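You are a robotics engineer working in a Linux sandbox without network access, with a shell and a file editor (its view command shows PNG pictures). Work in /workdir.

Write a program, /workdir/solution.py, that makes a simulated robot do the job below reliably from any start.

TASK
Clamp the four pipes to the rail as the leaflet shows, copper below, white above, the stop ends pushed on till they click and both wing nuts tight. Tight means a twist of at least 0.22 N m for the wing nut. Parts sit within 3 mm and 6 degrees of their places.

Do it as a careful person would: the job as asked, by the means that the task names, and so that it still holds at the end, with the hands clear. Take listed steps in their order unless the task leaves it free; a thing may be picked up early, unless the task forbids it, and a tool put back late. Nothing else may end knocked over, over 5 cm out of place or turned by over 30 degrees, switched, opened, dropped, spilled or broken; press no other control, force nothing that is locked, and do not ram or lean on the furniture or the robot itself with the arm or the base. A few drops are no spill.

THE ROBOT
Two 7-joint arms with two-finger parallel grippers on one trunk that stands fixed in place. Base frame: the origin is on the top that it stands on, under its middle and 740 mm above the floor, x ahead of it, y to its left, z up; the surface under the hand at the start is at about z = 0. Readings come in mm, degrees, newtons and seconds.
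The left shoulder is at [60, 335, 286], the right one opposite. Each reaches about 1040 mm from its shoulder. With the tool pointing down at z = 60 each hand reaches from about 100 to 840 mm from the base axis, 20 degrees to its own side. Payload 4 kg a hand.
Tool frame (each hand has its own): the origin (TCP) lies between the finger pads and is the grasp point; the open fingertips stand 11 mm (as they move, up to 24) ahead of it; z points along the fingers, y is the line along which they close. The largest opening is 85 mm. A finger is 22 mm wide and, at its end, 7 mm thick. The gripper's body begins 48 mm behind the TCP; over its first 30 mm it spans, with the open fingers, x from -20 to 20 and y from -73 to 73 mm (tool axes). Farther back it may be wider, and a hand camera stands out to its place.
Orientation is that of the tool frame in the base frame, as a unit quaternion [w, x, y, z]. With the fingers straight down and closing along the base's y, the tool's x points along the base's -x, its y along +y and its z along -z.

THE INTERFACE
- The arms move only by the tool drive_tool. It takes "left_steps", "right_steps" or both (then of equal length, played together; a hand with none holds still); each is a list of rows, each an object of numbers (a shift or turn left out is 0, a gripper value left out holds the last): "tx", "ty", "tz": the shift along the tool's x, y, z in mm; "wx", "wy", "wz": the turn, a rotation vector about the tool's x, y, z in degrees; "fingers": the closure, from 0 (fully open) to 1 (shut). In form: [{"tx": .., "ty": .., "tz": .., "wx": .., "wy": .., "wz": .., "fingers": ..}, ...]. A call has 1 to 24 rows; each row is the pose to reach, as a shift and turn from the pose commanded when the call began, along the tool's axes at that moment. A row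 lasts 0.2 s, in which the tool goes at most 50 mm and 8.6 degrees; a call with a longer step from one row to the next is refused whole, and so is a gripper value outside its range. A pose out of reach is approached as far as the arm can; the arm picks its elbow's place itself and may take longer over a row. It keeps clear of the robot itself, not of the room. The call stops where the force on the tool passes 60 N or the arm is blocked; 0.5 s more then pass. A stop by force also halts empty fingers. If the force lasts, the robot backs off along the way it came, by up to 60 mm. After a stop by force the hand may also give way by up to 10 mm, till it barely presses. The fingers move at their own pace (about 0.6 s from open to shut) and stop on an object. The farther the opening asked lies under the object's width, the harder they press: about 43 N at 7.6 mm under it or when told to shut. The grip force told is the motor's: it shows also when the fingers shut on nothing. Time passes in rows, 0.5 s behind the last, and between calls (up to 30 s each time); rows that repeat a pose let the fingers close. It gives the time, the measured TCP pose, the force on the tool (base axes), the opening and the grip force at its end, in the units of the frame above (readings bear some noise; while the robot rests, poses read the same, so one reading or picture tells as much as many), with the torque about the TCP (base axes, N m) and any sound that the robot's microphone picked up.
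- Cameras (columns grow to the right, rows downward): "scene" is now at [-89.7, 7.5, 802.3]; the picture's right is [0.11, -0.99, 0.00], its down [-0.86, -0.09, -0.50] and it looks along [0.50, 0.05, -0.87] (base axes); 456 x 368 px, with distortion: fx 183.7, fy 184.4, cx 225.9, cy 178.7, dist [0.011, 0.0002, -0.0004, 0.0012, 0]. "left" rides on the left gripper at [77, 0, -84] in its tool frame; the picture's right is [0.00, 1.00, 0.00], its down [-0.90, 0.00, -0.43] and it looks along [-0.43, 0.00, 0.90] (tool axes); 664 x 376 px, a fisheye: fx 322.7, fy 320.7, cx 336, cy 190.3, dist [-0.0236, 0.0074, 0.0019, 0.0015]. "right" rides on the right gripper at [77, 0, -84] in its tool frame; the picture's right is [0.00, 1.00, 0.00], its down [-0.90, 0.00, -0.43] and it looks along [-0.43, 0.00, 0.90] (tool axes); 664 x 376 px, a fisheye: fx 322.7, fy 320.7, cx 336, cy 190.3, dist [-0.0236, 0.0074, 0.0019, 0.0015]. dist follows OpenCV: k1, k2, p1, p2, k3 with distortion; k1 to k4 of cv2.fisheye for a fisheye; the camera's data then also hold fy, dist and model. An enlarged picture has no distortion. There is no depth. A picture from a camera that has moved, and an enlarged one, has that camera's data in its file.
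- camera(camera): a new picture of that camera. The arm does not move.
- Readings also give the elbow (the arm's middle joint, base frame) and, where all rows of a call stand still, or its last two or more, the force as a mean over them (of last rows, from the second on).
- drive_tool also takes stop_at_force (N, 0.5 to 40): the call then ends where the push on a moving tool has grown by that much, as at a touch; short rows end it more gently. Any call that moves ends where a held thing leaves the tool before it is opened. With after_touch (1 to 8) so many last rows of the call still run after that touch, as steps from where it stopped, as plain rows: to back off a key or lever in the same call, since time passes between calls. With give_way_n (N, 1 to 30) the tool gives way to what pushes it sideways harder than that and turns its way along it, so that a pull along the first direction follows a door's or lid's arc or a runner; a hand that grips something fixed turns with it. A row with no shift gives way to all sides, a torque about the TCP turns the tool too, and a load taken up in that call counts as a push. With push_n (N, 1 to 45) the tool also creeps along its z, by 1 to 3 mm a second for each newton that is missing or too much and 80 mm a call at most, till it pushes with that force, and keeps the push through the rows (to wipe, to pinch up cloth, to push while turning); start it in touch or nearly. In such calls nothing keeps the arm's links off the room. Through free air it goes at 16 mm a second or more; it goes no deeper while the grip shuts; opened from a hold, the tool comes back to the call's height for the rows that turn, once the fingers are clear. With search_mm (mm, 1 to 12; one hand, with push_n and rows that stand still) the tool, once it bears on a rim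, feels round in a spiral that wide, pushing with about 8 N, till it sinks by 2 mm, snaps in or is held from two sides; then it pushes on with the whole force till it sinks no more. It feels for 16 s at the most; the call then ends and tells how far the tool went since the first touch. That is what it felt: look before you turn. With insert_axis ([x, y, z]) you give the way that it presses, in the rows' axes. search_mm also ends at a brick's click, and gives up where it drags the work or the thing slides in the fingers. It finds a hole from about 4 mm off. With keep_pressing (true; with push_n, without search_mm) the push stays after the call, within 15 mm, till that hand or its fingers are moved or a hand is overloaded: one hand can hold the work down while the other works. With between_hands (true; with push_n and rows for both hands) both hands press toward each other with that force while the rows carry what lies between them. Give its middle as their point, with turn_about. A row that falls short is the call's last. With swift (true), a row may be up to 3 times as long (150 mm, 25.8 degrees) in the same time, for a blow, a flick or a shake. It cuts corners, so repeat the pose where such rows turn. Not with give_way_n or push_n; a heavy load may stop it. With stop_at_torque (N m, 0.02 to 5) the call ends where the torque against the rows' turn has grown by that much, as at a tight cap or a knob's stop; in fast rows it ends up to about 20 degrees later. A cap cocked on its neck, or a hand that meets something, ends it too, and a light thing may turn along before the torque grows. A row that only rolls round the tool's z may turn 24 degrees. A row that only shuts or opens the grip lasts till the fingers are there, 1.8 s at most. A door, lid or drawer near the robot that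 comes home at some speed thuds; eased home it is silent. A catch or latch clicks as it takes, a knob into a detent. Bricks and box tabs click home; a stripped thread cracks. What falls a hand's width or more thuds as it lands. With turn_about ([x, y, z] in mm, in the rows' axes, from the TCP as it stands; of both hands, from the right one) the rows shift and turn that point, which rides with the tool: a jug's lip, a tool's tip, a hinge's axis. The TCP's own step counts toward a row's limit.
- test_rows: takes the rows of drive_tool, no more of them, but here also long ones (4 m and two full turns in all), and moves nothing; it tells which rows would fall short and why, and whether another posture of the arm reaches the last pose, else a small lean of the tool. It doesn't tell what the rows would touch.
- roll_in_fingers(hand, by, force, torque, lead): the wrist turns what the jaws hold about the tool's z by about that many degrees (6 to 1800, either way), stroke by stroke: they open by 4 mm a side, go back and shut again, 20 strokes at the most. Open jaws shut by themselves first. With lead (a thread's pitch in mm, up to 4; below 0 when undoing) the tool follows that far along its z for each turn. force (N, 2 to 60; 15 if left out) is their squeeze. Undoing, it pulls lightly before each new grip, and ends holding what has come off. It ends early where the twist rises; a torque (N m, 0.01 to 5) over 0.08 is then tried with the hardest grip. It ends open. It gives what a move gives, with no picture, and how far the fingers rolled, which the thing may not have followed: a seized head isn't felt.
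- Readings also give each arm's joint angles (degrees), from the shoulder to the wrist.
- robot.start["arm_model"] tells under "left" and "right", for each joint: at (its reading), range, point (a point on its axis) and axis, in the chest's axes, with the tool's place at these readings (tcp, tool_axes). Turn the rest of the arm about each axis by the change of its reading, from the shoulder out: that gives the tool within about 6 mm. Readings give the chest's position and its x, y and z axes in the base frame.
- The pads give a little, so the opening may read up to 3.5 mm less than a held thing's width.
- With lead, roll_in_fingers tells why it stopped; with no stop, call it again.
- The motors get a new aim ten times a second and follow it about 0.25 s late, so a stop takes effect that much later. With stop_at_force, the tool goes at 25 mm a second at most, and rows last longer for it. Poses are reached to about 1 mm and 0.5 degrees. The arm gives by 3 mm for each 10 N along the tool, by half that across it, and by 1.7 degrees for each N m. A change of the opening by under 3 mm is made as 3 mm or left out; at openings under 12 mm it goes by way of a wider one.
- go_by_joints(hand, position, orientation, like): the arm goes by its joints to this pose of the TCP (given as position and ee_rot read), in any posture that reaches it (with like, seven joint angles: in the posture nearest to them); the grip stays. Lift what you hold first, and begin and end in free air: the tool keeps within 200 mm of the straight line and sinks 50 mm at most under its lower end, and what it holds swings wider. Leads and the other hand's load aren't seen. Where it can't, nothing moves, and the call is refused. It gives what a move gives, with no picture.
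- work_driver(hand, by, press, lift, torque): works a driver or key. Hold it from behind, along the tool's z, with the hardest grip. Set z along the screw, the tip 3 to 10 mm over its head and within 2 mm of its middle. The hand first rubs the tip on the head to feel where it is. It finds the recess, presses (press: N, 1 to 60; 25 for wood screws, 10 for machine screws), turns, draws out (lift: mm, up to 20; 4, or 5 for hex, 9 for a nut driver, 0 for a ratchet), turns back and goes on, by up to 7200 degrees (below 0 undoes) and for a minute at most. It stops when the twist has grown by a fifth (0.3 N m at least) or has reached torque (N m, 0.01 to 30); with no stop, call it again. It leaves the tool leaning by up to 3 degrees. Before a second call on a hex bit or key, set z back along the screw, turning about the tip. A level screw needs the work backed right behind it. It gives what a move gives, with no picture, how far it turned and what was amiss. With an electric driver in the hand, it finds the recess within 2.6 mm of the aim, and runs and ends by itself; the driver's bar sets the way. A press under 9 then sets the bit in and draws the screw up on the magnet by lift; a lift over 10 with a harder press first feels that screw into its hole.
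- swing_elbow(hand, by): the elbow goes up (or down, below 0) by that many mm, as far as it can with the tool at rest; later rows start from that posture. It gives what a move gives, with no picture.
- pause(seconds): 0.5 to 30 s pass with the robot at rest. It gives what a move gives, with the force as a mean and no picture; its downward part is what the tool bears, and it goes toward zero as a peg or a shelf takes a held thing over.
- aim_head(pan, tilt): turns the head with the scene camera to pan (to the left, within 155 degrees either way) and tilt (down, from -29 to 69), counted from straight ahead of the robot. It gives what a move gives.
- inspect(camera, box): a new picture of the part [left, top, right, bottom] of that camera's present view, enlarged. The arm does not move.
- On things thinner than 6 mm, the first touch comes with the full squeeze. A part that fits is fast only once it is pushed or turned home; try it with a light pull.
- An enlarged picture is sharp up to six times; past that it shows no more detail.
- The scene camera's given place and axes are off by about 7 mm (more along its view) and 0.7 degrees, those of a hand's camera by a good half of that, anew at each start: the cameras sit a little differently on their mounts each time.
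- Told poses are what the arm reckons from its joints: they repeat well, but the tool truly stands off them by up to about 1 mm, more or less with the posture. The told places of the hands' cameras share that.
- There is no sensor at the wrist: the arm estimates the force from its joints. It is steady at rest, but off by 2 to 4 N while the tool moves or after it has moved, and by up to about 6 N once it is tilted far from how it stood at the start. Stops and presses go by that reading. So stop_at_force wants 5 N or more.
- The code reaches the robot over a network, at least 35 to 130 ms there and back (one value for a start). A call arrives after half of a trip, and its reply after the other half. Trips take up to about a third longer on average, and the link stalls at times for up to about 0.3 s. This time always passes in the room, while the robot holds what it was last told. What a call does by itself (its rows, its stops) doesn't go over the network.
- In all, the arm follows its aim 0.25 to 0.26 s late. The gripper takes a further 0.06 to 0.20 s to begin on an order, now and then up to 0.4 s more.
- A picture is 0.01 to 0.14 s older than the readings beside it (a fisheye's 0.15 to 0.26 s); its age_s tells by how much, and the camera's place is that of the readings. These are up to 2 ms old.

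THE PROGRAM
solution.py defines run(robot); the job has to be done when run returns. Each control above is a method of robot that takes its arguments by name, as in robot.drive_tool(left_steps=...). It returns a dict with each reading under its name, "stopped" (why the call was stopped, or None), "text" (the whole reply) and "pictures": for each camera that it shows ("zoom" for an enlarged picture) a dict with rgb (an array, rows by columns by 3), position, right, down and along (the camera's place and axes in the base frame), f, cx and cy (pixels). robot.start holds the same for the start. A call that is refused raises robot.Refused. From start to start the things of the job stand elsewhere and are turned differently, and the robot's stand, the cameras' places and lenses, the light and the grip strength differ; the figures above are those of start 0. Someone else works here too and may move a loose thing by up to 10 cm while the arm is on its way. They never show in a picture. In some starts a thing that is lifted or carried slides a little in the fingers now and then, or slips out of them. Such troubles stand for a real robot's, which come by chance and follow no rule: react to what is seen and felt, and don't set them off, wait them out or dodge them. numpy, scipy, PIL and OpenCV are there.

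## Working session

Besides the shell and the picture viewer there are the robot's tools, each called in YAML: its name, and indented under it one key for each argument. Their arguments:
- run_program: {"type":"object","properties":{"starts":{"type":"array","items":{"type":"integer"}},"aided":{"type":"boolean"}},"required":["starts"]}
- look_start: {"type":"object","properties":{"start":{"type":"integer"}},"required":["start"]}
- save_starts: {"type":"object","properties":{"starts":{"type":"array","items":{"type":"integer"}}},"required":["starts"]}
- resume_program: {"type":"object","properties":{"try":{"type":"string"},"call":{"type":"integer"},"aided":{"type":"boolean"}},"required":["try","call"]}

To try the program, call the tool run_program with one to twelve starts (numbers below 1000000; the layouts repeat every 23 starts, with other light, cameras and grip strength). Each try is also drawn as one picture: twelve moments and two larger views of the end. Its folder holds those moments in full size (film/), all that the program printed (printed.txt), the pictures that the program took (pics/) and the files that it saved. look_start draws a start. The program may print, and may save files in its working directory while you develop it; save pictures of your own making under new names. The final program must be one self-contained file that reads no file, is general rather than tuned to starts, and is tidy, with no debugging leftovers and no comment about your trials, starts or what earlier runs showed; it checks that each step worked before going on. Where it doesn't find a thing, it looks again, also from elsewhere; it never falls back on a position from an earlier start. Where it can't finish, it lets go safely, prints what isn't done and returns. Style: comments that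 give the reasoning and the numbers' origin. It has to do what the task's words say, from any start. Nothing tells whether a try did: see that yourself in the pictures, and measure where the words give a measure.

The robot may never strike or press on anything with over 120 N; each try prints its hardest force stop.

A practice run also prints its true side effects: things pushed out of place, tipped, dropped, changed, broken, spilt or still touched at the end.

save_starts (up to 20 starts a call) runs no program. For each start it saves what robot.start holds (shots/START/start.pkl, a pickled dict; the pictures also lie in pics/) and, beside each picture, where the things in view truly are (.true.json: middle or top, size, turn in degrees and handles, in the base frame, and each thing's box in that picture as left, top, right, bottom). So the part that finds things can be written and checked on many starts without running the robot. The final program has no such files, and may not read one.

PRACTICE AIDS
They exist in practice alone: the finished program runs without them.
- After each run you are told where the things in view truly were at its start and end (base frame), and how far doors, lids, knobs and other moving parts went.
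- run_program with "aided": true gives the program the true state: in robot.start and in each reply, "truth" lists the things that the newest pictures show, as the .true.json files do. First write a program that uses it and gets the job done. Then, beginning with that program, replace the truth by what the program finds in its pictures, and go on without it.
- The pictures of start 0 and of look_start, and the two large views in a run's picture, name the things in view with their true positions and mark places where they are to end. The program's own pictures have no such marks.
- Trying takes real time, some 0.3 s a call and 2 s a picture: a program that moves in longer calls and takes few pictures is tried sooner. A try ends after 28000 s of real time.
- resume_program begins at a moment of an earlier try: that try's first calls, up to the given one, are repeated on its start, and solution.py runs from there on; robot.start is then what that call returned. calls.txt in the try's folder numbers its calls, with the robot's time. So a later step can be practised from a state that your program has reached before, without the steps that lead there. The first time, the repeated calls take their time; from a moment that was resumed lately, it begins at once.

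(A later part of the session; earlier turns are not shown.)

View /workdir/m.png

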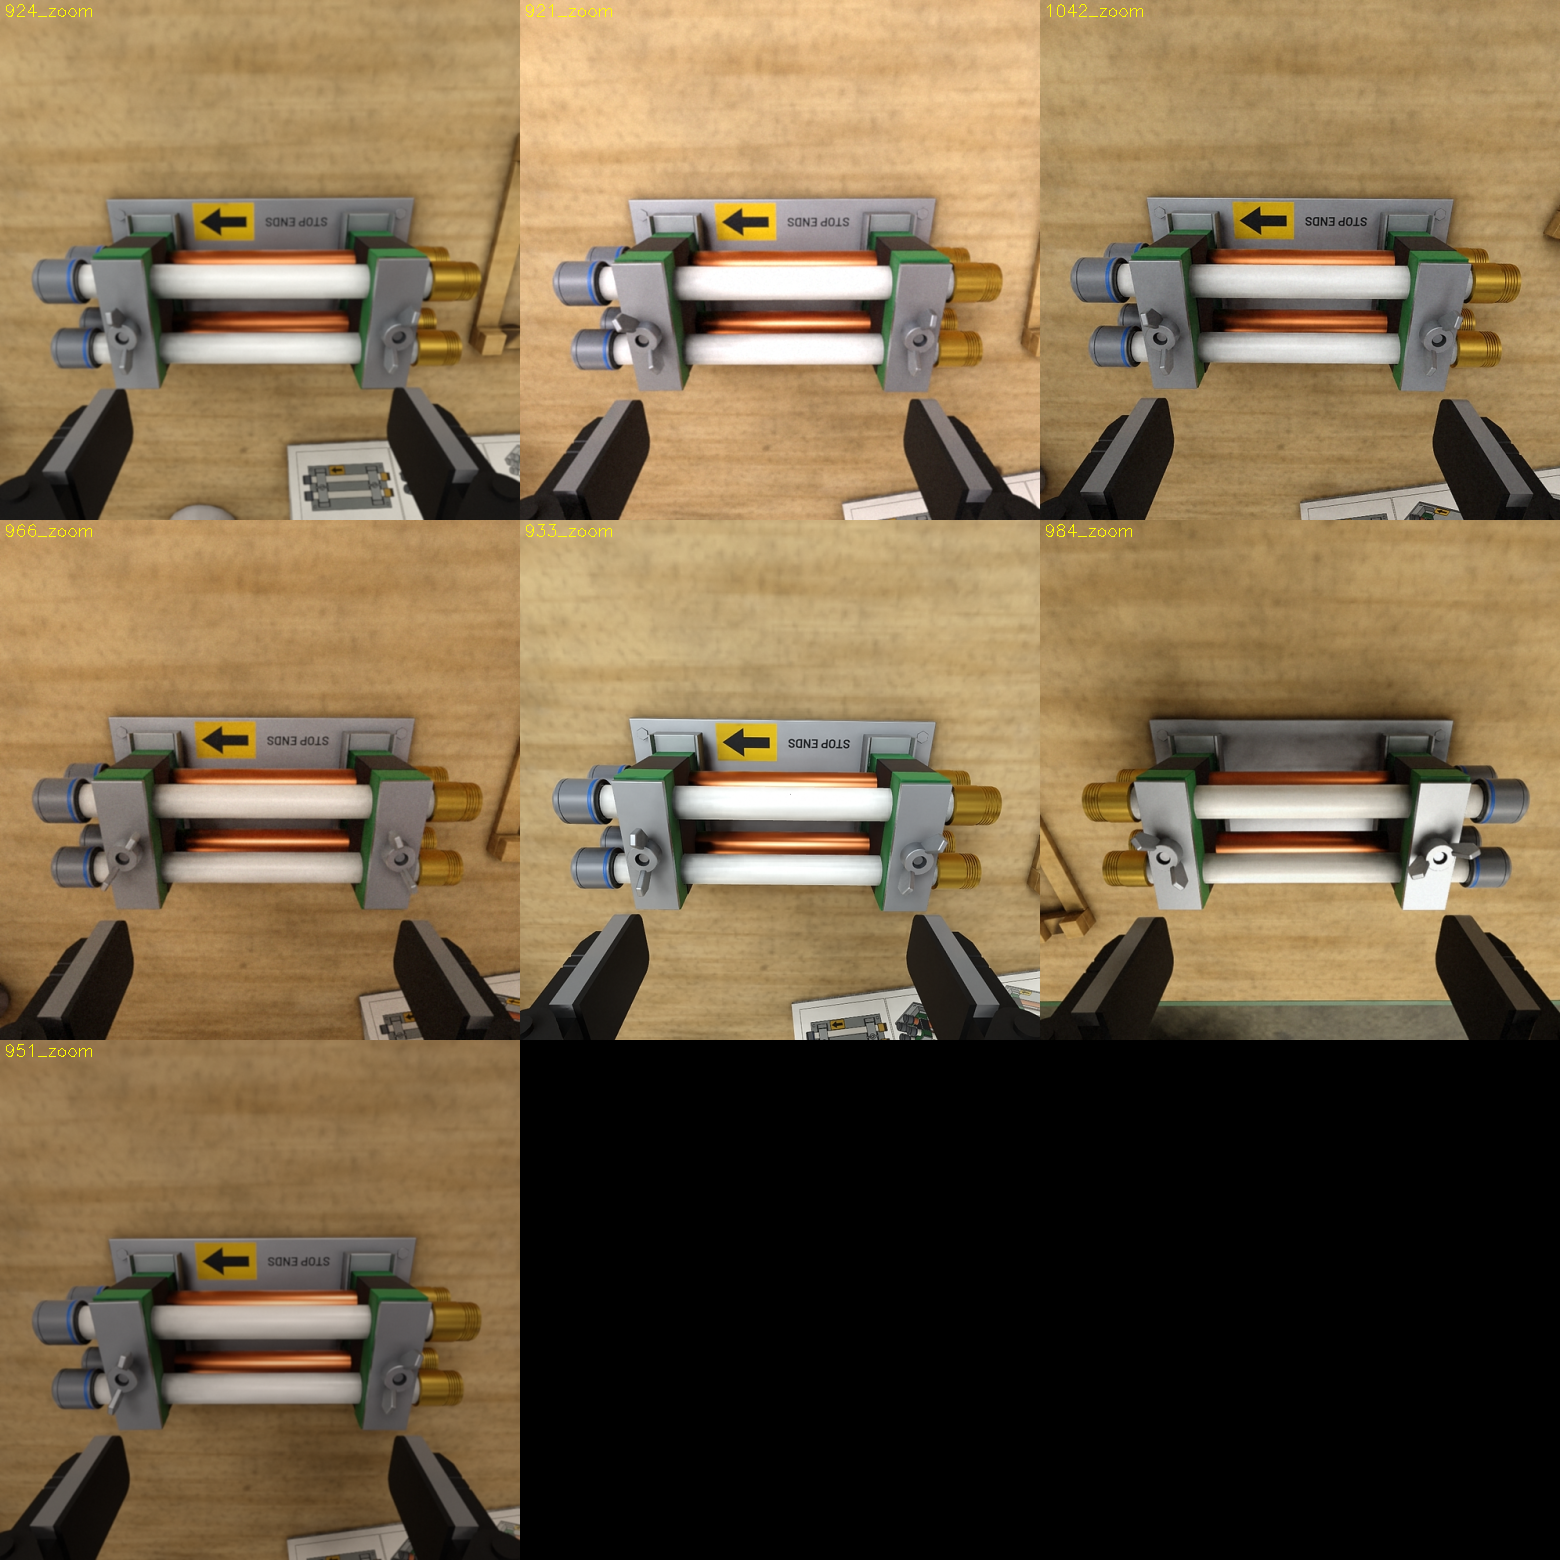

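```bash
cd /workdir && sed -n 60,420p solution.py
```

```text
def apply(frame, points):
    return np.asarray(points, float) @ frame[:3, :3].T + frame[:3, 3]


def twist(frame):
    """The six numbers of a pose: its shift and its rotation vector."""
    return np.r_[frame[:3, 3], Rotation.from_matrix(frame[:3, :3]).as_rotvec(degrees=True)]


def untwist(numbers):
    return pose(numbers[:3], numbers[3:])


def blend(start, end, share):
    """The pose that lies the given share of the way from one pose to another."""
    return start @ untwist(share * twist(inverse(start) @ end))


def level(frame):
    """The pose with the same origin and heading whose z points straight up."""
    return pose(frame[:3, 3], Z * (heading(frame[:3, 0]) if abs(frame[2, 0]) < 0.7 else heading(frame[:3, 1])))


def gap(first, second):
    """The distance and the angle between two poses."""
    numbers = twist(inverse(first) @ second)
    return np.linalg.norm(numbers[:3]), np.linalg.norm(numbers[3:])


def heading(vector):
    return np.degrees(np.arctan2(vector[1], vector[0]))


def wrap(angle, period=360):
    return (angle + period / 2) % period - period / 2


def unit(vectors):
    return vectors / np.maximum(np.linalg.norm(vectors, axis=-1, keepdims=True), 1e-9)


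def grid(*axes):
    """Every combination of the values given for each axis, one a row."""
    return np.stack(np.meshgrid(*axes, indexing="ij"), -1).reshape(-1, len(axes)).astype(float)


def span(limit, step):
    return np.arange(-limit, limit + step / 2, step)


# ------------------------------------------------------------------------------ models

def line_samples(start, end, spacing):
    """Points and tangents along an edge; its very ends belong to two edges and are left out."""
    count = max(1, round(np.linalg.norm(end - start) / spacing))
    shares = (np.arange(count)[:, None] + 0.5) / count
    return np.c_[start + shares * (end - start), np.tile(unit(end - start), (count, 1))]


def circle_samples(radius, height, spacing):
    angles = np.linspace(0, 2 * np.pi, max(12, round(2 * np.pi * radius / spacing)), endpoint=False)
    cos, sin = np.cos(angles), np.sin(angles)
    return np.c_[radius * cos, radius * sin, 0 * cos + height, -sin, cos, 0 * cos]


def moved_samples(frame, samples):
    return np.c_[apply(frame, samples[:, :3]), samples[:, 3:] @ frame[:3, :3].T]


class Solid:
    """A body that lies between the corners `low` and `high` of its own frame."""

    def __init__(self, low, high, frame):
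        self.low, self.high, self.frame = np.array(low, float), np.array(high, float), frame

    def overshoot(self, points):
        return np.maximum(self.low - points, points - self.high)

    def distance(self, points):
        """How far the points lie outside the bounds; negative inside."""
        overshoot = self.overshoot(points)
        return np.linalg.norm(np.maximum(overshoot, 0), axis=1) + np.minimum(overshoot.max(1), 0)

    def skin(self, spacing):
        points = grid(*[np.linspace(a, b, int((b - a) / spacing) + 2) for a, b in zip(self.low, self.high)])
        return points[((points == self.low) | (points == self.high)).any(1)]


class Prism(Solid):
    """An outline in the xy plane of a frame, drawn out along z."""

    def __init__(self, outline, bottom, top, frame=np.eye(4)):
        self.outline = np.array(outline, float)
        super().__init__([*self.outline.min(0), bottom], [*self.outline.max(0), top], frame)

    def loops(self):
        return [np.c_[self.outline, np.full(len(self.outline), z)] for z in (self.low[2], self.high[2])]

    def contains(self, points):
        """Even-odd rule: a ray along x from an inner point crosses the outline an odd number of times."""
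        x, y = points[..., 0], points[..., 1]
        inside = np.zeros(x.shape, bool)
        for (x0, y0), (x1, y1) in zip(self.outline, np.roll(self.outline, 1, 0)):
            if y0 != y1:
                inside ^= ((y0 > y) != (y1 > y)) & (x < x0 + (y - y0) * (x1 - x0) / (y1 - y0))
        return inside

    def edges(self, eye, spacing):
        return self.creases(spacing)

    @functools.lru_cache(None)
    def creases(self, spacing):
        bottom, top = self.loops()
        sides = unit(np.roll(self.outline, -1, 0) - self.outline)
        sharp = (sides * np.roll(sides, 1, 0)).sum(1) < np.cos(np.radians(30))
        lines = [pair for loop in (bottom, top) for pair in zip(loop, np.roll(loop, -1, 0))]
        lines += zip(bottom[sharp], top[sharp])
        return np.vstack([line_samples(start, end, spacing) for start, end in lines])


class Lathe(Solid):
    """A round body about the z axis of a frame, from pairs of height and radius."""

    def __init__(self, profile, frame=np.eye(4)):
        self.profile = np.array(profile, float)
        self.radius = self.profile[:, 1].max()
        super().__init__([-self.radius, -self.radius, profile[0][0]], [self.radius, self.radius, profile[-1][0]], frame)

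    def overshoot(self, points):
        return np.c_[np.hypot(points[:, 0], points[:, 1]) - self.radius, super().overshoot(points)[:, 2]]

    def skin(self, spacing):
        points = super().skin(spacing)
        points[:, :2] /= np.maximum(np.hypot(points[:, :1], points[:, 1:2]) / self.radius, 1)
        return points

    def loops(self):
        return [circle_samples(radius, height, radius / 3)[:, :3] for height, radius in self.profile]

    def contains(self, points):
        return np.hypot(points[..., 0], points[..., 1]) < np.interp(points[..., 2], *self.profile.T) - 0.2

    def edges(self, eye, spacing):
        """The circles of the profile, and the lines where the view grazes its straight stretches."""
        found = [circle_samples(radius, height, spacing) for height, radius in self.profile]
        distance = np.hypot(eye[0], eye[1])
        for (z0, r0), (z1, r1) in zip(self.profile, self.profile[1:]):
            if r0 == r1 and distance > r0:
                for side in (-1, 1):
                    angle = np.arctan2(eye[1], eye[0]) + side * np.arccos(r0 / distance)
                    foot = r0 * np.array([np.cos(angle), np.sin(angle), 0])
                    found.append(line_samples(foot + z0 * Z, foot + z1 * Z, spacing))
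        return np.vstack(found)


def rectangle(x0, x1, y0, y1):
    return [(x0, y0), (x1, y0), (x1, y1), (x0, y1)]


def block(x0, x1, y0, y1, z0, z1, frame=np.eye(4)):
    return Prism(rectangle(x0, x1, y0, y1), z0, z1, frame)


def post(radius, bottom, top, frame=np.eye(4)):
    return Lathe([(bottom, radius), (top, radius)], frame)


class Model:
    """Solids, and marks on them (holes, printed lines) as points with tangents."""

    def __init__(self, solids, marks=(), spacing=2.0):
        self.solids, self.marks, self.spacing = solids, list(marks), spacing
        self.corners = [apply(solid.frame, np.vstack(solid.loops())) for solid in solids]
        self.points = np.vstack(self.corners)
        self.radius = np.linalg.norm(self.points, axis=1).max()

    def skins(self):
        """Points on each solid's surface, closer together on small solids, which get into tight places."""
        return [apply(solid.frame, solid.skin(max(5, np.median(solid.high - solid.low) / 7))) for solid in self.solids]

    def core(self):
        """Some 80 points spread through the solids."""
        points = np.random.default_rng(0).uniform(self.points.min(0), self.points.max(0), (4000, 3))
        inside = np.zeros(len(points), bool)
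        for solid in self.solids:
            local = apply(inverse(solid.frame), points)
            inside |= (solid.distance(local) < 0) & solid.contains(local)
        return points[inside][:80]

    def edges(self, eye):
        return np.vstack(self.marks + [
            moved_samples(solid.frame, solid.edges(apply(inverse(solid.frame), eye), self.spacing))
            for solid in self.solids])

    def hides(self, points, eye):
        """Which points the solids hide from the eye: each ray is probed where it crosses a solid's bounds."""
        hidden = np.zeros(len(points), bool)
        for solid in self.solids:
            back = inverse(solid.frame)
            origins = apply(back, points)
            rays = apply(back, eye) - origins
            rays[np.abs(rays) < 1e-9] = 1e-9
            # The bounds are drawn in a little, so that a solid doesn't hide its own edges.
            bounds = np.stack([solid.low + 0.15 - origins, solid.high - 0.15 - origins]) / rays
            enter = np.maximum(bounds.min(0).max(1), 0.6 / np.linalg.norm(rays, axis=1))
            leave = np.minimum(bounds.max(0).min(1), 1)
            hit = np.flatnonzero((enter < leave) & ~hidden)
            if len(hit):
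                shares = enter[hit, None] + (leave - enter)[hit, None] * np.linspace(0.02, 0.98, 16)
                hidden[hit] = solid.contains(origins[hit, None] + shares[..., None] * rays[hit, None]).any(1)
        return hidden


class Body(namedtuple("Body", "model pose")):
    """A model in its place."""

    @property
    def points(self):
        return apply(self.pose, np.vstack(self.model.skins))


AMPLE = 30.0    # a clearance beyond this is not told apart from it


def clearance(points, bodies):
    """The least distance from the points to the bodies."""
    least = AMPLE
    for model, place in bodies:
        near = points[np.linalg.norm(points - place[:3, 3], axis=1) < model.radius + AMPLE]
        if len(near):
            least = min(least, *[solid.distance(apply(inverse(place @ solid.frame), near)).min()
                                 for solid in model.solids])
    return least


# ------------------------------------------------------------------------------- parts

# Sizes were measured in calibrated close-ups. A part's frame lies in its middle, with x along its
# length and z up. The rail's frame has x along its arrow and lies on the table under the plate's
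# middle; the leaflet's view from above centres the pipes on it.
STUD_X, STUD_TOP, CHANNEL_Z = 85.0, 118.0, 22.0
PIPE_Y, PIPE_RADIUS, PIPE_END = 25.0, 11.0, 140.0
UPRIGHT = spin(X, 90)       # for an outline that is drawn in x and z
ALONG_X = spin(Y, 90)       # for a round body about x
LABEL = np.array([(x, y, 6.0) for x, y in rectangle(5, 55, -67, -37)])
WING = np.array([(7.5, -7), (11.6, -6.3), (20.6, 3), (20.5, 11.2), (14, 12.7), (7.2, 2.7)])
WING_EDGE = 6 * Z           # between the wings' outer edges, which are all that the pads touch of them


def grooved_side(height):
    """One long side of a clamp's outline, with a half-round groove for each pipe."""
    angles = np.radians(np.linspace(0, 180, 9))
    grooves = [(x + PIPE_RADIUS * np.cos(a), height - PIPE_RADIUS * np.sin(a))
               for x in (PIPE_Y, -PIPE_Y) for a in angles]
    return np.array([(47, height)] + grooves + [(-47, height)])


def plate_model(outline):
    """A clamp or a cover: 30 mm wide, with a hole for the stud."""
    prism = Prism(outline, -15, 15, UPRIGHT)
    return Model([prism], [circle_samples(4.6, z, 1.2) for z in (prism.low[1], prism.high[1])])


def rail_model():
    lip = np.array([(19, 6), (19, 26.3), (17.3, 26.3), (15.8, CHANNEL_Z)])
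    solids = [block(-125, 125, -70, 70, 0, 6)]
    for x in (-STUD_X, STUD_X):
        solids.append(Prism(np.r_[lip, lip[::-1] * (-1, 1)], -60, 60, shift(x) @ UPRIGHT))
        solids.append(Lathe([(CHANNEL_Z, 4), (STUD_TOP - 1, 4), (STUD_TOP, 3.1)], shift(x)))
    return Model(solids, [line_samples(a, b, 1.5) for a, b in zip(LABEL, np.roll(LABEL, 1, 0))], 3.0)


class Kind:
    """What is known of one sort of thing.

    rests: the ways in which it can lie, as pairs of a turn and the height of what it lies on.
    twins: the turns that leave it looking the same.
    widths: its width along each of its axes on which the fingers may close.
    dips: how far below its middle the fingertips may reach when it is gripped to be fitted.
    offsets: where along it it may be gripped for that.
    yellow: the corners of a yellow patch, which tells its ends apart.
    """

    def __init__(self, name, colour, model, rests, twins=(), widths=None, dips=(0,), offsets=(0,),
                 yellow=None, is_round=False):
        self.name, self.model, self.twins = name, model, [np.eye(4), *twins]
        self.colours = (colour,) if yellow is None else (colour, "yellow")
        self.rests = [shift(z=floor - apply(turn, model.points)[:, 2].min()) @ turn for turn, floor in rests]
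        self.widths, self.dips, self.offsets, self.yellow, self.is_round = widths, dips, offsets, yellow, is_round


FLAT, ON_SIDE, ON_END = np.eye(4), spin(X, 90), spin(Y, 90)
OVER, ABOUT = spin(X, 180), spin(Z, 180)
RACK_TOP = 14.0     # the wooden rack under the pipes and the batten under the covers
# A pipe's long sides tell little of its height or of where it ends, so its rings get the more points.
PIPE_MODEL = Model([Lathe([(-PIPE_END, 12.6), (-126, 12.6), (-124, 13.3), (-110.5, 13.3)], ALONG_X),
                    post(PIPE_RADIUS, -110.5, PIPE_END, ALONG_X)],
                   [moved_samples(ALONG_X, circle_samples(radius, x, 1.0)) for x, radius in
                    ((-PIPE_END, 12.6), (-110.5, 13.3), (118, PIPE_RADIUS), (PIPE_END, PIPE_RADIUS))], 5.0)

RAIL = Kind("rail", "grey", rail_model(), [(FLAT, 0)], yellow=LABEL)
GREEN = Kind("green clamp half", "green", plate_model(np.r_[grooved_side(10), [(-47, -10), (47, -10)]]),
             [(FLAT, 0), (OVER, 0), (ON_SIDE, 0), (ON_END, 0)], [ABOUT], {1: 30, 2: 20}, (3,), (0, -33, 33))
BLACK = Kind("black clamp", "dark", plate_model(np.r_[grooved_side(22), -grooved_side(22)]),
             [(FLAT, 0), (ON_SIDE, 0), (ON_END, 0)], [ABOUT, OVER, ABOUT @ OVER], {1: 30, 2: 44}, (0,),
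             (0, -33, 33))
# A cover is 4 mm thick. Beside the batten the fingers can reach past it, which holds it more surely.
COVER = Kind("cover", "light", plate_model(rectangle(-45, 45, -2, 2)),
             [(FLAT, RACK_TOP), (FLAT, 0)], [ABOUT, OVER, ABOUT @ OVER], {1: 30}, (7, 1.5), (0, -31, 31))
COPPER, WHITE = (
    Kind(name, colour, PIPE_MODEL, [(FLAT, RACK_TOP - 2.3), (spin(Y, 0.55), 0)], [], {1: 22}, (11,),
         (0, 15, -15, 30, -30), yellow=PIPE_MODEL.corners[0], is_round=True)
    for name, colour in (("copper pipe", "copper"), ("white pipe", "light")))
# A stop end's marks are its mouth, the two edges of its blue ring and a groove near its closed end.
STOP_END = Kind("stop end", "drab",
                Model([Lathe([(-14, 15), (11, 15), (14, 12)], ALONG_X)],
                      [moved_samples(ALONG_X, circle_samples(radius, x, 1.5))
                       for x, radius in ((-14, 12.7), (-12.5, 15), (-10, 15), (8, 15))], 1.5),
                [(spin(Y, -90), 0), (FLAT, 0), (ON_END, 0)], [OVER], {0: 28, 1: 30}, (11,), is_round=True)
# A nut's middle is that of a grip along its axis, in which one finger lies between the wings and
# gets 11 to 17 mm from the other. Its second rest is on the boss's rim and both wing tips.
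NUT = Kind("wing nut", "grey",
           Model([post(8.85, -8.3, 2.7)] + [Prism(WING * (side, 1), -1.9, 1.9, UPRIGHT) for side in (-1, 1)],
                 [circle_samples(4.3, 2.7, 1.2)], 1.2),
           [(ON_SIDE, 0), (spin(X, 125), 0), (FLAT, 0), (OVER, 0)], [ABOUT], {0: 42, 1: 18, 2: 15}, (5.3,))
SMALL = (STOP_END, NUT)


def on_studs(kind, height, turn=FLAT):
    return [(kind, shift(x, 0, height) @ spin(Z, 90) @ turn) for x in (-STUD_X, STUD_X)]


def in_grooves(kind, height, x=0.0):
    return [(kind, shift(x, y, height)) for y in (-PIPE_Y, PIPE_Y)]


# The leaflet's order, with each part's goal in the rail's frame. The heights are those of the parts
# stacked on the channels' floor; a stop end goes 22 mm onto its pipe.
STEPS = (on_studs(GREEN, 32) + in_grooves(COPPER, 42) + in_grooves(STOP_END, 42, 132) + on_studs(BLACK, 64)
         + in_grooves(WHITE, 86) + in_grooves(STOP_END, 86, 132) + on_studs(GREEN, 96, OVER) + on_studs(COVER, 108)
         + on_studs(NUT, 118.3))


# ------------------------------------------------------------------------------ vision

class Picture:
    """A picture with its camera's pose (x right, y down, z along the view) and lens."""

    def __init__(self, data, correction=np.eye(4)):
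        self.rgb = data["rgb"]
        axes = np.c_[data["right"], data["down"], data["along"]]
        self.told = pose(data["position"], Rotation.from_matrix(axes).as_matrix())
        self.frame = self.told @ correction
        self.focal = np.array([data["f"], data.get("fy", data["f"])])
        self.centre = np.array([data["cx"], data["cy"]]) - 0.5     # told from the corner, not the middle, of a pixel
        self.fisheye = data["dist"] if data.get("model") == "fisheye" else None
        self.blurs = {}

    def corrected(self, correction):
```

```bash
cd /workdir && sed -n 420,900p solution.py
```

```text
    def corrected(self, correction):
        picture = copy.copy(self)
        picture.frame = self.told @ correction
        return picture

    @property
    def eye(self):
        return self.frame[:3, 3]

    def project(self, points, frame=None):
        local = apply(inverse(self.frame if frame is None else frame), points)
        if self.fisheye is None:
            return local[..., :2] / np.maximum(local[..., 2:], 1) * self.focal + self.centre
        radius = np.maximum(np.linalg.norm(local[..., :2], axis=-1, keepdims=True), 1e-9)
        angle = np.arctan2(radius, local[..., 2:])
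        bent = angle * (1 + sum(k * angle ** (2 * i + 2) for i, k in enumerate(self.fisheye)))
        return local[..., :2] / radius * bent * self.focal + self.centre

    def shows(self, pixels, margin=3):
        return ((pixels > margin) & (pixels < np.array(self.rgb.shape[1::-1]) - 1 - margin)).all(-1)

    def pixels_per_mm(self, point):
        return self.focal[0] / np.linalg.norm(point - self.eye)

    def blurred(self, blur):
        if blur not in self.blurs:
            self.blurs[blur] = cv2.GaussianBlur(self.rgb.astype(np.float32), (0, 0), blur)
        return self.blurs[blur]


def tones(colours):
    """Log brightness and two log colour ratios. Logs make edges in the dark count, and the
    ratios weigh double because shadows and highlights hardly change them."""
    return np.log(colours + 20) @ np.float32([[1 / 3, 2, 0], [1 / 3, -2, 2], [1 / 3, 0, -2]])


def sample(image, pixels):
    pixels = pixels.astype(np.float32)
    return cv2.remap(image, pixels[..., 0], pixels[..., 1], cv2.INTER_LINEAR, borderMode=cv2.BORDER_REPLICATE)


def visible_edges(picture, model, frame, screens):
    """The model's edge points that the picture should show, with the edges' normals in it.
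    Screens are pairs of a model and its pose that may stand in front."""
    samples = model.edges(apply(inverse(frame), picture.eye))
    points = apply(frame, samples[:, :3])
    pixels = picture.project(points)
    along = picture.project(apply(frame, samples[:, :3] + 0.1 * samples[:, 3:])) - pixels
    # An edge that points at the camera has no direction in the picture.
    keep = picture.shows(pixels) & (np.linalg.norm(along, axis=1) > 0.03 * picture.pixels_per_mm(frame[:3, 3]))
    for other, place in [(model, frame)] + list(screens):
        back = inverse(place)
        keep[keep] = ~other.hides(apply(back, points[keep]), apply(back, picture.eye))
    return samples[keep, :3], unit(along[keep] @ [[0, 1], [-1, 0]])


EDGE_CONTRAST = 0.06    # tone step per pixel of a clear edge; the wood's grain stays under a third of it


def edge_offsets(picture, pixels, normals, reach):
    """For each point, the distance along its normal to the most likely edge, and that edge's clearness."""
    steps = np.arange(-np.ceil(reach) - 2, np.ceil(reach) + 3)
    lines = pixels[:, None] + steps[:, None] * normals[:, None]
    sideways = normals[:, None] @ [[0, -1], [1, 0]]
    profiles = sum(sample(picture.blurred(0.8), lines + k * sideways) for k in (-1.5, 0, 1.5)) / 3
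    slope, rise = (np.linalg.norm(values[:, 2:] - values[:, :-2], axis=2) / 2 for values in (tones(profiles), profiles))
    before, here, after = slope[:, :-2], slope[:, 1:-1], slope[:, 2:]
    merit = np.sqrt(here) * ((here >= before) & (here > after)) * np.exp(-(steps[2:-2] / reach) ** 2)
    rows, best = np.arange(len(pixels)), merit.argmax(1)
    clearness = np.clip(1.5 * here[rows, best] / EDGE_CONTRAST - 0.5, 0, 1) * (merit[rows, best] > 0)
    # Logs draw a blurred edge toward its dark side, so its exact place is the peak of the plain slope.
    before, here, after = (np.log(rise[rows, best + k] + 0.1) for k in range(3))
    fraction = (before - after) / np.minimum(2 * (before + after - 2 * here), -0.1)
    return steps[2:-2][best] + np.clip(fraction, -1.5, 1.5), clearness * picture.shows(pixels)


FIXED = 0.001           # the slack of what may not change


class Fit:
    """A model's pose, fitted to the edges in a picture.

    The pose may differ from the guess by a shift and turn in the axes of `about`; `slack` gives
    the spread expected of each of these six numbers. If `trials` lists such differences, the fit
    begins at the best of them. `support` is the share of the visible edges that were found;
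    `merit` also counts how many they are, so as to choose among ways in which a thing may lie.
    """

    def __init__(self, picture, model, guess, about, slack, screens=(), trials=None):
        self.picture, self.about, self.local = picture, about, inverse(about) @ guess
        self.change, self.pose, self.support, self.merit = np.zeros(6), guess, 0.0, -np.inf
        self.points, self.normals = visible_edges(picture, model, guess, screens)
        self.scale = picture.pixels_per_mm(guess[:3, 3])
        if trials is not None and len(self.points) >= 12:
            self.change = self.best_trial(trials, np.array(slack, float))
        for reach in (2.5, 1.5, 0.8):
            self.points, self.normals = visible_edges(picture, model, self.placed(self.change), screens)
            if len(self.points) < 12:
                return
            for _ in range(3):
                self.improve(max(reach * self.scale, 2.0), np.array(slack, float))
        self.pose = self.placed(self.change)
        pixels = self.pixels(self.change)
        tolerance = max(0.5 * self.scale, 1.2)
        offsets, clearness = edge_offsets(picture, pixels, self.normals, 1.5 * tolerance)
        self.found = pixels + offsets[:, None] * self.normals
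        self.weights = clearness * (np.abs(offsets) < tolerance)
        self.support, self.merit = self.weights.mean(), (self.weights - 0.6).sum()

    def placed(self, change):
        return self.about @ untwist(change) @ self.local

    def pixels(self, change):
        return self.picture.project(apply(self.placed(change), self.points))

    def misfit(self, place, camera=None):
        """By how many pixels the model's edges miss those that were found, if it is in another place."""
        pixels = self.picture.project(apply(place, self.points), camera)
        return ((pixels - self.found) * self.normals).sum(1) * self.weights

    def best_trial(self, trials, slack):
        """The trial whose edges lie on the most contrast, seen blurred by about the trials' spacing."""
        blur = max(round(0.7 * self.scale), 1)
        image = self.picture.blurred(blur)
        stride = max(1, len(self.points) // 200)
        points, normals = apply(self.local, self.points[::stride]), self.normals[::stride]
        turns = Rotation.from_rotvec(trials[:, 3:], degrees=True).as_matrix()
        pixels = self.picture.project(apply(self.about, points @ turns.transpose(0, 2, 1) + trials[:, None, :3]))
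        steps = tones(sample(image, pixels + blur * normals)) - tones(sample(image, pixels - blur * normals))
        contrast = np.tanh(np.linalg.norm(steps, axis=2) / (5 * EDGE_CONTRAST)) * self.picture.shows(pixels)
        return trials[np.argmax(contrast.mean(1) - 0.003 * ((trials / slack) ** 2).sum(1))]

    def improve(self, reach, slack):
        """One robust Gauss-Newton step toward the edges found within reach."""
        pixels = self.pixels(self.change)
        offsets, clearness = edge_offsets(self.picture, pixels, self.normals, reach)
        slopes = np.stack([((self.pixels(self.change + 0.01 * row) - pixels) * self.normals).sum(1) / 0.01
                           for row in np.eye(6)], 1)
        weights = clearness / (1 + (offsets / (0.35 * reach)) ** 2) / (0.5 * self.scale) ** 2
        normal = slopes.T @ (weights[:, None] * slopes) + np.diag(slack ** -2)
        self.change = self.change + np.linalg.solve(normal, slopes.T @ (weights * offsets) - self.change / slack ** 2)


def calibrate(fits, rail):
    """A hand camera's offset from its told pose, and the rail's pose as this arm reckons it,
    from free fits of the rail in pictures taken from several sides."""
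    def unpack(numbers):
        place = pose(rail[:3, 3] * (1, 1, 0) + numbers[6:9], Z * (heading(rail[:3, 0]) + numbers[9]))
        return untwist(numbers[:6]), place

    def misfit(numbers):
        correction, place = unpack(numbers)
        # The spreads are those given for the camera's mount and for the arm's reckoning.
        parts = [numbers[:3] / 4, numbers[3:6] / 0.5, numbers[8:9] / 0.3, numbers[10:] / 0.25]
        for fit, error in zip(fits, numbers[10:].reshape(-1, 3)):
            parts.append(fit.misfit(place, shift(*error) @ fit.picture.told @ correction) / 1.5)
        return np.concatenate(parts)

    return unpack(least_squares(misfit, np.zeros(10 + 3 * len(fits))).x)


# ------------------------------------------------------------- finding things on the table

CELL = 1.5                                  # mm; about a pixel of a survey picture
MAP_CORNER = np.array([-300.0, -700.0])     # the map covers all that the hands can reach
GROUND = grid(np.arange(-700, 700, CELL), np.arange(-300, 1000, CELL), [0])[:, [1, 0, 2]].reshape(934, -1, 3)


def to_cells(points):
    return (np.asarray(points)[..., :2] - MAP_CORNER) / CELL


def disc(radius):
    return cv2.getStructuringElement(cv2.MORPH_ELLIPSE, (2 * round(radius / CELL) + 1,) * 2)


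def halo(points, margin, count=48):
    """Points spread evenly along a loop that runs round the given ones at a margin."""
    angles = np.linspace(0, 2 * np.pi, 25)
    ways = np.c_[np.cos(angles), np.sin(angles)]
    loop = points[(points @ ways.T).argmax(0)] + margin * ways
    lengths = np.r_[0, np.cumsum(np.linalg.norm(np.diff(loop, axis=0), axis=1))]
    stations = np.linspace(0, lengths[-1], count, endpoint=False)
    return np.c_[np.interp(stations, lengths, loop[:, 0]), np.interp(stations, lengths, loop[:, 1])]


def sort_colours(picture, pixels):
    """For each colour, which of an array of places in the picture show it."""
    logs = np.log(picture.blurred(0.6) + 8)
    shades = np.dstack([logs.mean(2), -np.diff(logs, axis=2)])
    # The wood's own colour takes out the cast of the light and the camera. Against it, grey lies
    # at -0.19 in log red over green and at -0.38 in log green over blue.
    woody = cv2.inRange(shades, (4.2, 0.1, 0.25), (6, 0.45, 0.8)) > 0
    wood = np.median(shades[woody], axis=0) if woody.any() else np.float32([4.9, 0.21, 0.39])
    light, red, warm = sample(shades - wood, pixels).transpose(2, 0, 1)
    green = (red < -0.25) & (red - warm / 2 < -0.18)
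    grey = (0.19 * red + 0.38 * warm < -0.09) & ~green
    drab = grey | (light < -1.6) & ~green   # grey or black
    return {"wood": (np.abs(red) < 0.12) & (warm > -0.15) & (warm < 0.25) & (light > -0.9), "green": green,
            "drab": drab, "dark": drab & (light < -0.2), "grey": grey & (light > -1.3), "light": grey & (light > -0.45),
            "copper": red > 0.25, "yellow": (warm > 0.3) & (np.abs(red) < 0.25)}


class View:
    """A wide picture, laid flat on the table's plane and sorted into colours."""

    def __init__(self, picture, screens):
        self.picture, self.eye = picture, picture.eye
        pixels = picture.project(GROUND)
        # The fisheye's rim is dark, and flatter than 53 degrees things hide each other.
        self.open = (picture.shows(pixels) & (np.linalg.norm(pixels - picture.centre, axis=2) < 330)
                     & (np.linalg.norm(GROUND[..., :2] - self.eye[:2], axis=2) < 1.3 * self.eye[2])).astype(np.uint8)
        for body in screens:
            self.cover(body)
        self.colours = sort_colours(picture, pixels)

    def flat(self, points):
        """The cells in front of which the camera sees these points."""
        heights = self.eye[2] - points[:, 2:]
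        return to_cells(self.eye[:2] + (points[:, :2] - self.eye[:2]) * self.eye[2] / heights)

    def cover(self, body, margin=4):
        """Leave out what a known body hides."""
        for skin in body.model.skins:
            points = apply(body.pose, skin)
            points = points[points[:, 2] < self.eye[2] - 25]
            if len(points):
                outline = cv2.convexHull(self.flat(points).round().astype(np.int32))
                cv2.fillConvexPoly(self.open, outline, 0)
                cv2.polylines(self.open, [outline], True, 0, round(2 * margin / CELL))

    def share(self, *colours):
        return (np.any([self.colours[colour] for colour in colours], axis=0) & (self.open > 0)).astype(np.float32)

    def filled(self, body, share):
        """The mean of a share over a body's outline."""
        return sample(share, self.flat(apply(body.pose, body.model.core))[None]).mean()

    def seeds(self, colour, region):
        """The middles of the colour's blobs: where it is denser than round about."""
        share = self.share(colour) * region
        density = cv2.GaussianBlur(share, (0, 0), 9 / CELL) - 0.5 * cv2.blur(share, (round(90 / CELL),) * 2)
        peaks = density == cv2.dilate(density, np.ones((round(32 / CELL),) * 2, np.uint8))
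        return np.argwhere((density > 0.2) & peaks)[:, ::-1] * CELL + MAP_CORNER

    def match(self, kind, rest, seed, share, yellow):
        """The pose near a seed in which a thing's outline is best filled with its colour, and free of
        it outside; and the difference of the two shares, as a score. A rough search leads a fine one."""
        marked = kind.yellow is not None
        anchor = kind.yellow.mean(0) if marked else np.zeros(3)
        rest = shift(*-apply(rest, anchor)[:2]) @ rest
        spot = seed + (self.eye[:2] - seed) * apply(rest, anchor)[2] / self.eye[2]
        reach = 10 if marked else 0.6 * kind.model.radius
        step = min(30, np.degrees(12 / np.linalg.norm(apply(rest, kind.model.points)[:, :2], axis=1).max()))
        yaws = np.arange(0, 360 if marked else 180, step)
        for shifts in (grid(*[span(reach, reach / 4)] * 2), grid(*[span(reach / 4, reach / 12)] * 2)):
            def mean(image, cells):
                return sample(image, cells + shifts[:, None] / CELL).mean(1)

            scores = []
            for yaw in yaws:
                place = pose([*spot, 0], Z * yaw) @ rest
                scores.append(mean(share, self.flat(apply(place, kind.model.core)))
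                              - mean(share, halo(self.flat(apply(place, kind.model.points)), 4 / CELL)))
                if marked:
                    scores[-1] *= np.minimum(2 * mean(yellow, self.flat(apply(place, (kind.yellow + anchor) / 2))), 1)
            best = np.unravel_index(np.argmax(scores), np.shape(scores))
            spot, yaw = spot + shifts[best[1]], yaws[best[0]]
            yaws = yaw + span(step / 2, step / 4)
        return np.max(scores), pose([*spot, 0], Z * yaw) @ rest

    def find(self, kinds, top, least=0.42):
        """The things of these kinds on the table's top, best first; a sure one hides its place from the later ones.
        The small kinds look alike, so for that one of them has to be beyond doubt."""
        matches, found, beyond = [], [], CELL * cv2.distanceTransform(1 - top, cv2.DIST_L2, 5)
        for kind in kinds:
            region = beyond < (90 if kind.model is PIPE_MODEL else 20)  # a pipe's brass end may overhang the edge
            # The floor beyond the top may have the same colour, so that counts for less there.
            shares = self.share(*kind.colours) * np.float32(0.6 + 0.4 * top), self.share("yellow")
            for seed in self.seeds(kind.colours[-1], region):
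                rests = [self.match(kind, kind.rests[0], seed, *shares)]
                if least / 2 < rests[0][0]:
                    rests += [self.match(kind, rest, seed, *shares) for rest in kind.rests[1:]]
                best = max(score for score, _ in rests)
                if best > least:
                    matches.append((best, kind, [place for score, place in rests if score > 0.75 * best]))
        for score, kind, guesses in sorted(matches, key=lambda match: -match[0]):
            if self.filled(Body(kind.model, guesses[0]), self.share(*kind.colours)) > 0.5:
                # From afar, heights are hard to tell, so the likeliest one stands if it fits at all.
                fit = best_fit(self.picture, kind, [guess for guess in guesses if abs(guess - guesses[0])[2, 3] < 0.5])
                if fit.support < 0.55:
                    fit = best_fit(self.picture, kind, guesses)
                found.append(Part(kind, fit.pose, score * fit.support, guesses))
                if found[-1].trust > (CERTAIN if kind in SMALL else SURE):
                    self.cover(found[-1].body)
        return found


POSSIBLE, SURE, CERTAIN = 0.22, 0.45, 0.6   # of a part's trust


class Part:
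    """A thing on the table; `trust` says from 0 to 1 how well it has been recognised, and
    `guesses` are other ways in which it may lie. A stray part has fallen, and may lie anyhow."""

    def __init__(self, kind, place, trust=1.0, guesses=(), stray=False):
        self.kind, self.pose, self.trust, self.guesses, self.stray = kind, place, trust, list(guesses), stray

    @property
    def body(self):
        return Body(self.kind.model, self.pose)

    @property
    def core(self):
        return apply(self.pose, self.kind.model.core)

    @property
    def rank(self):
        """Which of two finds in one place is to stand. A stretch of a pipe may pass for a smaller part."""
        return self.trust * (1.4 if self.kind.model is PIPE_MODEL else 1)

    def overlaps(self, other):
        """Whether, seen from above, a third of either part lies on the other."""
        near = np.linalg.norm((self.core[:, None] - other.core)[..., :2], axis=2) < 6
        return max(near.any(0).mean(), near.any(1).mean()) > 1 / 3


def best_fit(picture, kind, guesses, screens=(), reach=4):
    """The best fit of a thing that rests on something level. An outline hardly tells its ends apart,
    nor a small thing's sides, so the guesses are also tried turned round."""
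    turn, fits = min(np.degrees(reach / kind.model.radius), 16), []
    yaws = range(0, 360, 90) if kind in SMALL else (0,) if kind.yellow is not None else (0, 180)
    for guess, yaw in itertools.product(guesses, yaws):
        place = pose(guess[:3, 3], spin(Z, yaw)[:3, :3] @ guess[:3, :3])
        # A nut on its side may roll by 20 degrees, till a wing meets the table.
        rolls = np.degrees(np.arcsin(place[2, 0])) + span(20, 20) if kind is NUT and abs(place[2, 2]) < 0.5 else [0]
        trials = grid(span(reach, 1.3), span(reach, 1.3), [0], [0], rolls, span(turn, turn / 2))
        # A percent of error in its distance would put a pipe's ends out of the fit's tolerance. So it
        # may float a little, and is afterward brought back to its height along the line of sight.
        floating = 1 if kind.model is PIPE_MODEL else FIXED
        fit = Fit(picture, kind.model, place, level(place),
                  [reach, reach, floating, FIXED, np.ptp(rolls) / 2 + FIXED, 2 * turn], screens, trials)
        sight = fit.pose[:3, 3] - picture.eye
        fit.pose = shift(*-sight * fit.change[2] / sight[2]) @ fit.pose
        fit.merit -= 10 * max(abs(fit.change[2]) - 4, 0)
        fits.append(fit)
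    # The first guess is the likeliest, and another has to beat it clearly.
    return max(fits, key=lambda fit: fit.merit + (0.06 * len(fit.points) if fit in fits[:len(yaws)] else 0))


# ---------------------------------------------------------- finding a part that has fallen

GREYS = {"drab", "dark", "grey", "light"}
FALL = 170.0    # a part stays this near to where it left the hand


class Sighting:
    """A picture's evidence for a part of some kind: 1 where it shows the part's colour, -1 where it
    doesn't, and less where the floor or known things account for that colour, or may hide the part.
    `top` is the map of the table's top; `things` are pairs of a body and its colour, from the lowest up."""

    def __init__(self, picture, kind, top, things):
        self.picture, self.screens = picture, [body for body, _ in things]
        height, width = picture.rgb.shape[:2]
        pixels = grid(range(height), range(width))[:, ::-1].reshape(height, width, 2)
        colours = sort_colours(picture, pixels)
        rays = np.dstack([(pixels - picture.centre) / picture.focal, np.ones((height, width))])
        rays = rays @ picture.frame[:3, :3].T
        alike = 1 - sample(top, to_cells(picture.eye + rays * picture.eye[2] / np.maximum(-rays[..., 2:], 0.01)))
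        covered = np.zeros_like(alike)
        for (model, place), colour in things:
            for corners in model.corners:
                points = apply(place, corners)
                points[:, 2] = np.minimum(points[:, 2], picture.eye[2] - 40)
                outline = cv2.convexHull(np.clip(picture.project(points), -5000, 5000).round().astype(np.int32))
                cv2.fillConvexPoly(covered, outline, 1)
                cv2.fillConvexPoly(alike, outline, int(colour == kind.colours[0] or {colour, kind.colours[0]} <= GREYS))
        alike = cv2.dilate(alike, np.ones((7, 7), np.uint8))
        matches = np.any([colours[colour] for colour in kind.colours], axis=0)
        image = np.where(matches, 1 - 0.9 * alike, 0.5 * covered - 1).astype(np.float32)
        self.image = cv2.GaussianBlur(np.pad(image[1:-1, 1:-1], 1), (0, 0), 1.5)

    def fit(self, model, place, reach):
        """A fit in all six ways; with a reach, the place is first searched for that far."""
        turn = min(np.degrees(reach / model.radius), 14)
        trials = grid(*[span(reach, reach / 3)] * 2, [0], *[span(turn, turn)] * 2, span(turn, turn / 2))
        return Fit(self.picture, model, place, pose(place[:3, 3], self.picture.frame[:3, :3]),
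                   [reach, reach, 1.5 * reach, 2 * turn, 2 * turn, turn], self.screens, trials if reach > 2 else None)


def evidence(sightings, points):
    return np.mean([sample(sighting.image, sighting.picture.project(points)) for sighting in sightings], axis=0)


def stray_seeds(sightings, centre, count=3):
    """The places in space on which the pictures agree best."""
    points = grid(span(FALL, 5), span(FALL, 5), np.arange(2, 135, 5)) + centre * (1, 1, 0)
    side = len(span(FALL, 5))
    volume = np.maximum(evidence(sightings, points.reshape(side ** 2, -1, 3)), 0) ** 2
    density, seeds = gaussian_filter(volume.reshape(side, side, -1), 1.8).ravel(), []
    while len(seeds) < count and density.max() > 0.02:
        seeds.append(points[density.argmax()])
        density[np.linalg.norm(points - seeds[-1], axis=1) < 45] = 0
    return seeds


def stray_guesses(sightings, model, seed, count=12):
    """Poses near a seed that put the model's core on the evidence, and a shell round it off it.
    The best of many random poses are each improved by random steps of falling size."""
    random = np.random.default_rng(0)
    shell = np.vstack(model.skins)[random.integers(sum(map(len, model.skins)), size=len(model.core))]
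    shell += 5 * unit(shell - model.core[np.linalg.norm(shell[:, None] - model.core, axis=2).argmin(1)])

    def merit(turns, places):
        core, around = (points @ turns.as_matrix().swapaxes(1, 2) + places[:, None] for points in (model.core, shell))
        return (evidence(sightings, core) - np.maximum(evidence(sightings, around), 0) / 2 - (core[..., 2] < 0)).mean(1)

    levers = np.linalg.norm(np.ptp(model.points, axis=0) * (1 - np.eye(3)), axis=1) / 2
    turns, places = Rotation.random(12000, random), seed + random.normal(0, 4 + model.radius / 5, (12000, 3))
    best = np.argsort(-merit(turns, places))[:80]
    turns, places = turns[best], places[best]
    for size in (12, 9, 7, 5, 4, 3, 2, 1.5):
        parents, steps = np.repeat(np.arange(80), 40), random.normal(0, size / 2, (80 * 40, 6))
        steps[::40] = 0
        turns = turns[parents] * Rotation.from_rotvec(steps[:, 3:] / levers)
        places = places[parents] + steps[:, :3]
        merits = merit(turns, places)
        best = merits.reshape(80, 40).argmax(1) + 40 * np.arange(80)
        turns, places, merits = turns[best], places[best], merits[best]
    return [pose(places[i], turns[i].as_matrix()) for i in np.argsort(-merits)[:count]]


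def agree(fits, place):
    """The one pose that best suits the edges that were found in several pictures."""
    def misfit(change):
        return np.concatenate([change / 10] + [fit.misfit(place @ untwist(change)) for fit in fits if fit.support])

    return place @ untwist(least_squares(misfit, np.zeros(6), loss="cauchy", f_scale=2, max_nfev=15).x)


def find_stray(kind, sightings, centre):
    """A part that may lie anyhow and on anything, or None."""
    found = []
    for seed in stray_seeds(sightings, centre):
        guesses = stray_guesses(sightings, kind.model, seed)
        if kind is STOP_END:    # its outline hardly tells which way it points
            guesses += [pose(guesses[0][:3, 3], turn) for turn in (Y * 90, Y * -90, *np.outer(range(0, 360, 30), Z))]
        for place in guesses:
            for reach in (5, 2):
                place = agree([sighting.fit(kind.model, place, reach) for sighting in sightings], place)
            support = np.mean([sighting.fit(kind.model, place, 0.2).support for sighting in sightings])
            found.append((support, evidence(sightings, apply(place, kind.model.core)[None]).mean(), place))
    support, colour, place = max(found, key=lambda entry: entry[0] + entry[1] / 2, default=(0, 0, None))
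    if support < 0.6 or colour < 0.1:
        return None
    # The height is good to about 4 mm, so what is that near to the table lies on it.
    bottom = apply(place, kind.model.points)[:, 2].min()
    return Part(kind, shift(z=-bottom * (bottom < 4)) @ place, stray=True)


# -------------------------------------------------------------------------------- arms

def tool_pose(position, yaw, pitch=0.0):
    """Fingers down, with the camera behind them looking toward `yaw`; they lean that way by `pitch`."""
    return pose(position, Z * yaw) @ spin(Y, 180 - pitch)


def yaw_and_pitch(tool):
    yaw = heading(tool[:3, 1]) - 90
    return yaw, np.degrees(np.arctan2(tool[:3, 2] @ spin(Z, yaw)[:3, 0], -tool[2, 2]))


# The fingers swing as they close: the closure, and how far the tips stand ahead of the TCP, by opening.
OPENINGS = (0, 21.7, 29.4, 38.4, 51.1, 68.5, 85.2)
CLOSURES = (1, 0.75, 0.65, 0.55, 0.4, 0.2, 0)
TIPS = (24.1, 24.2, 24, 22.9, 21, 17, 11)
WIDE_OPEN, SHUT = 85, 0
PAD = 11.0      # half a finger's width


def tip(opening):
```

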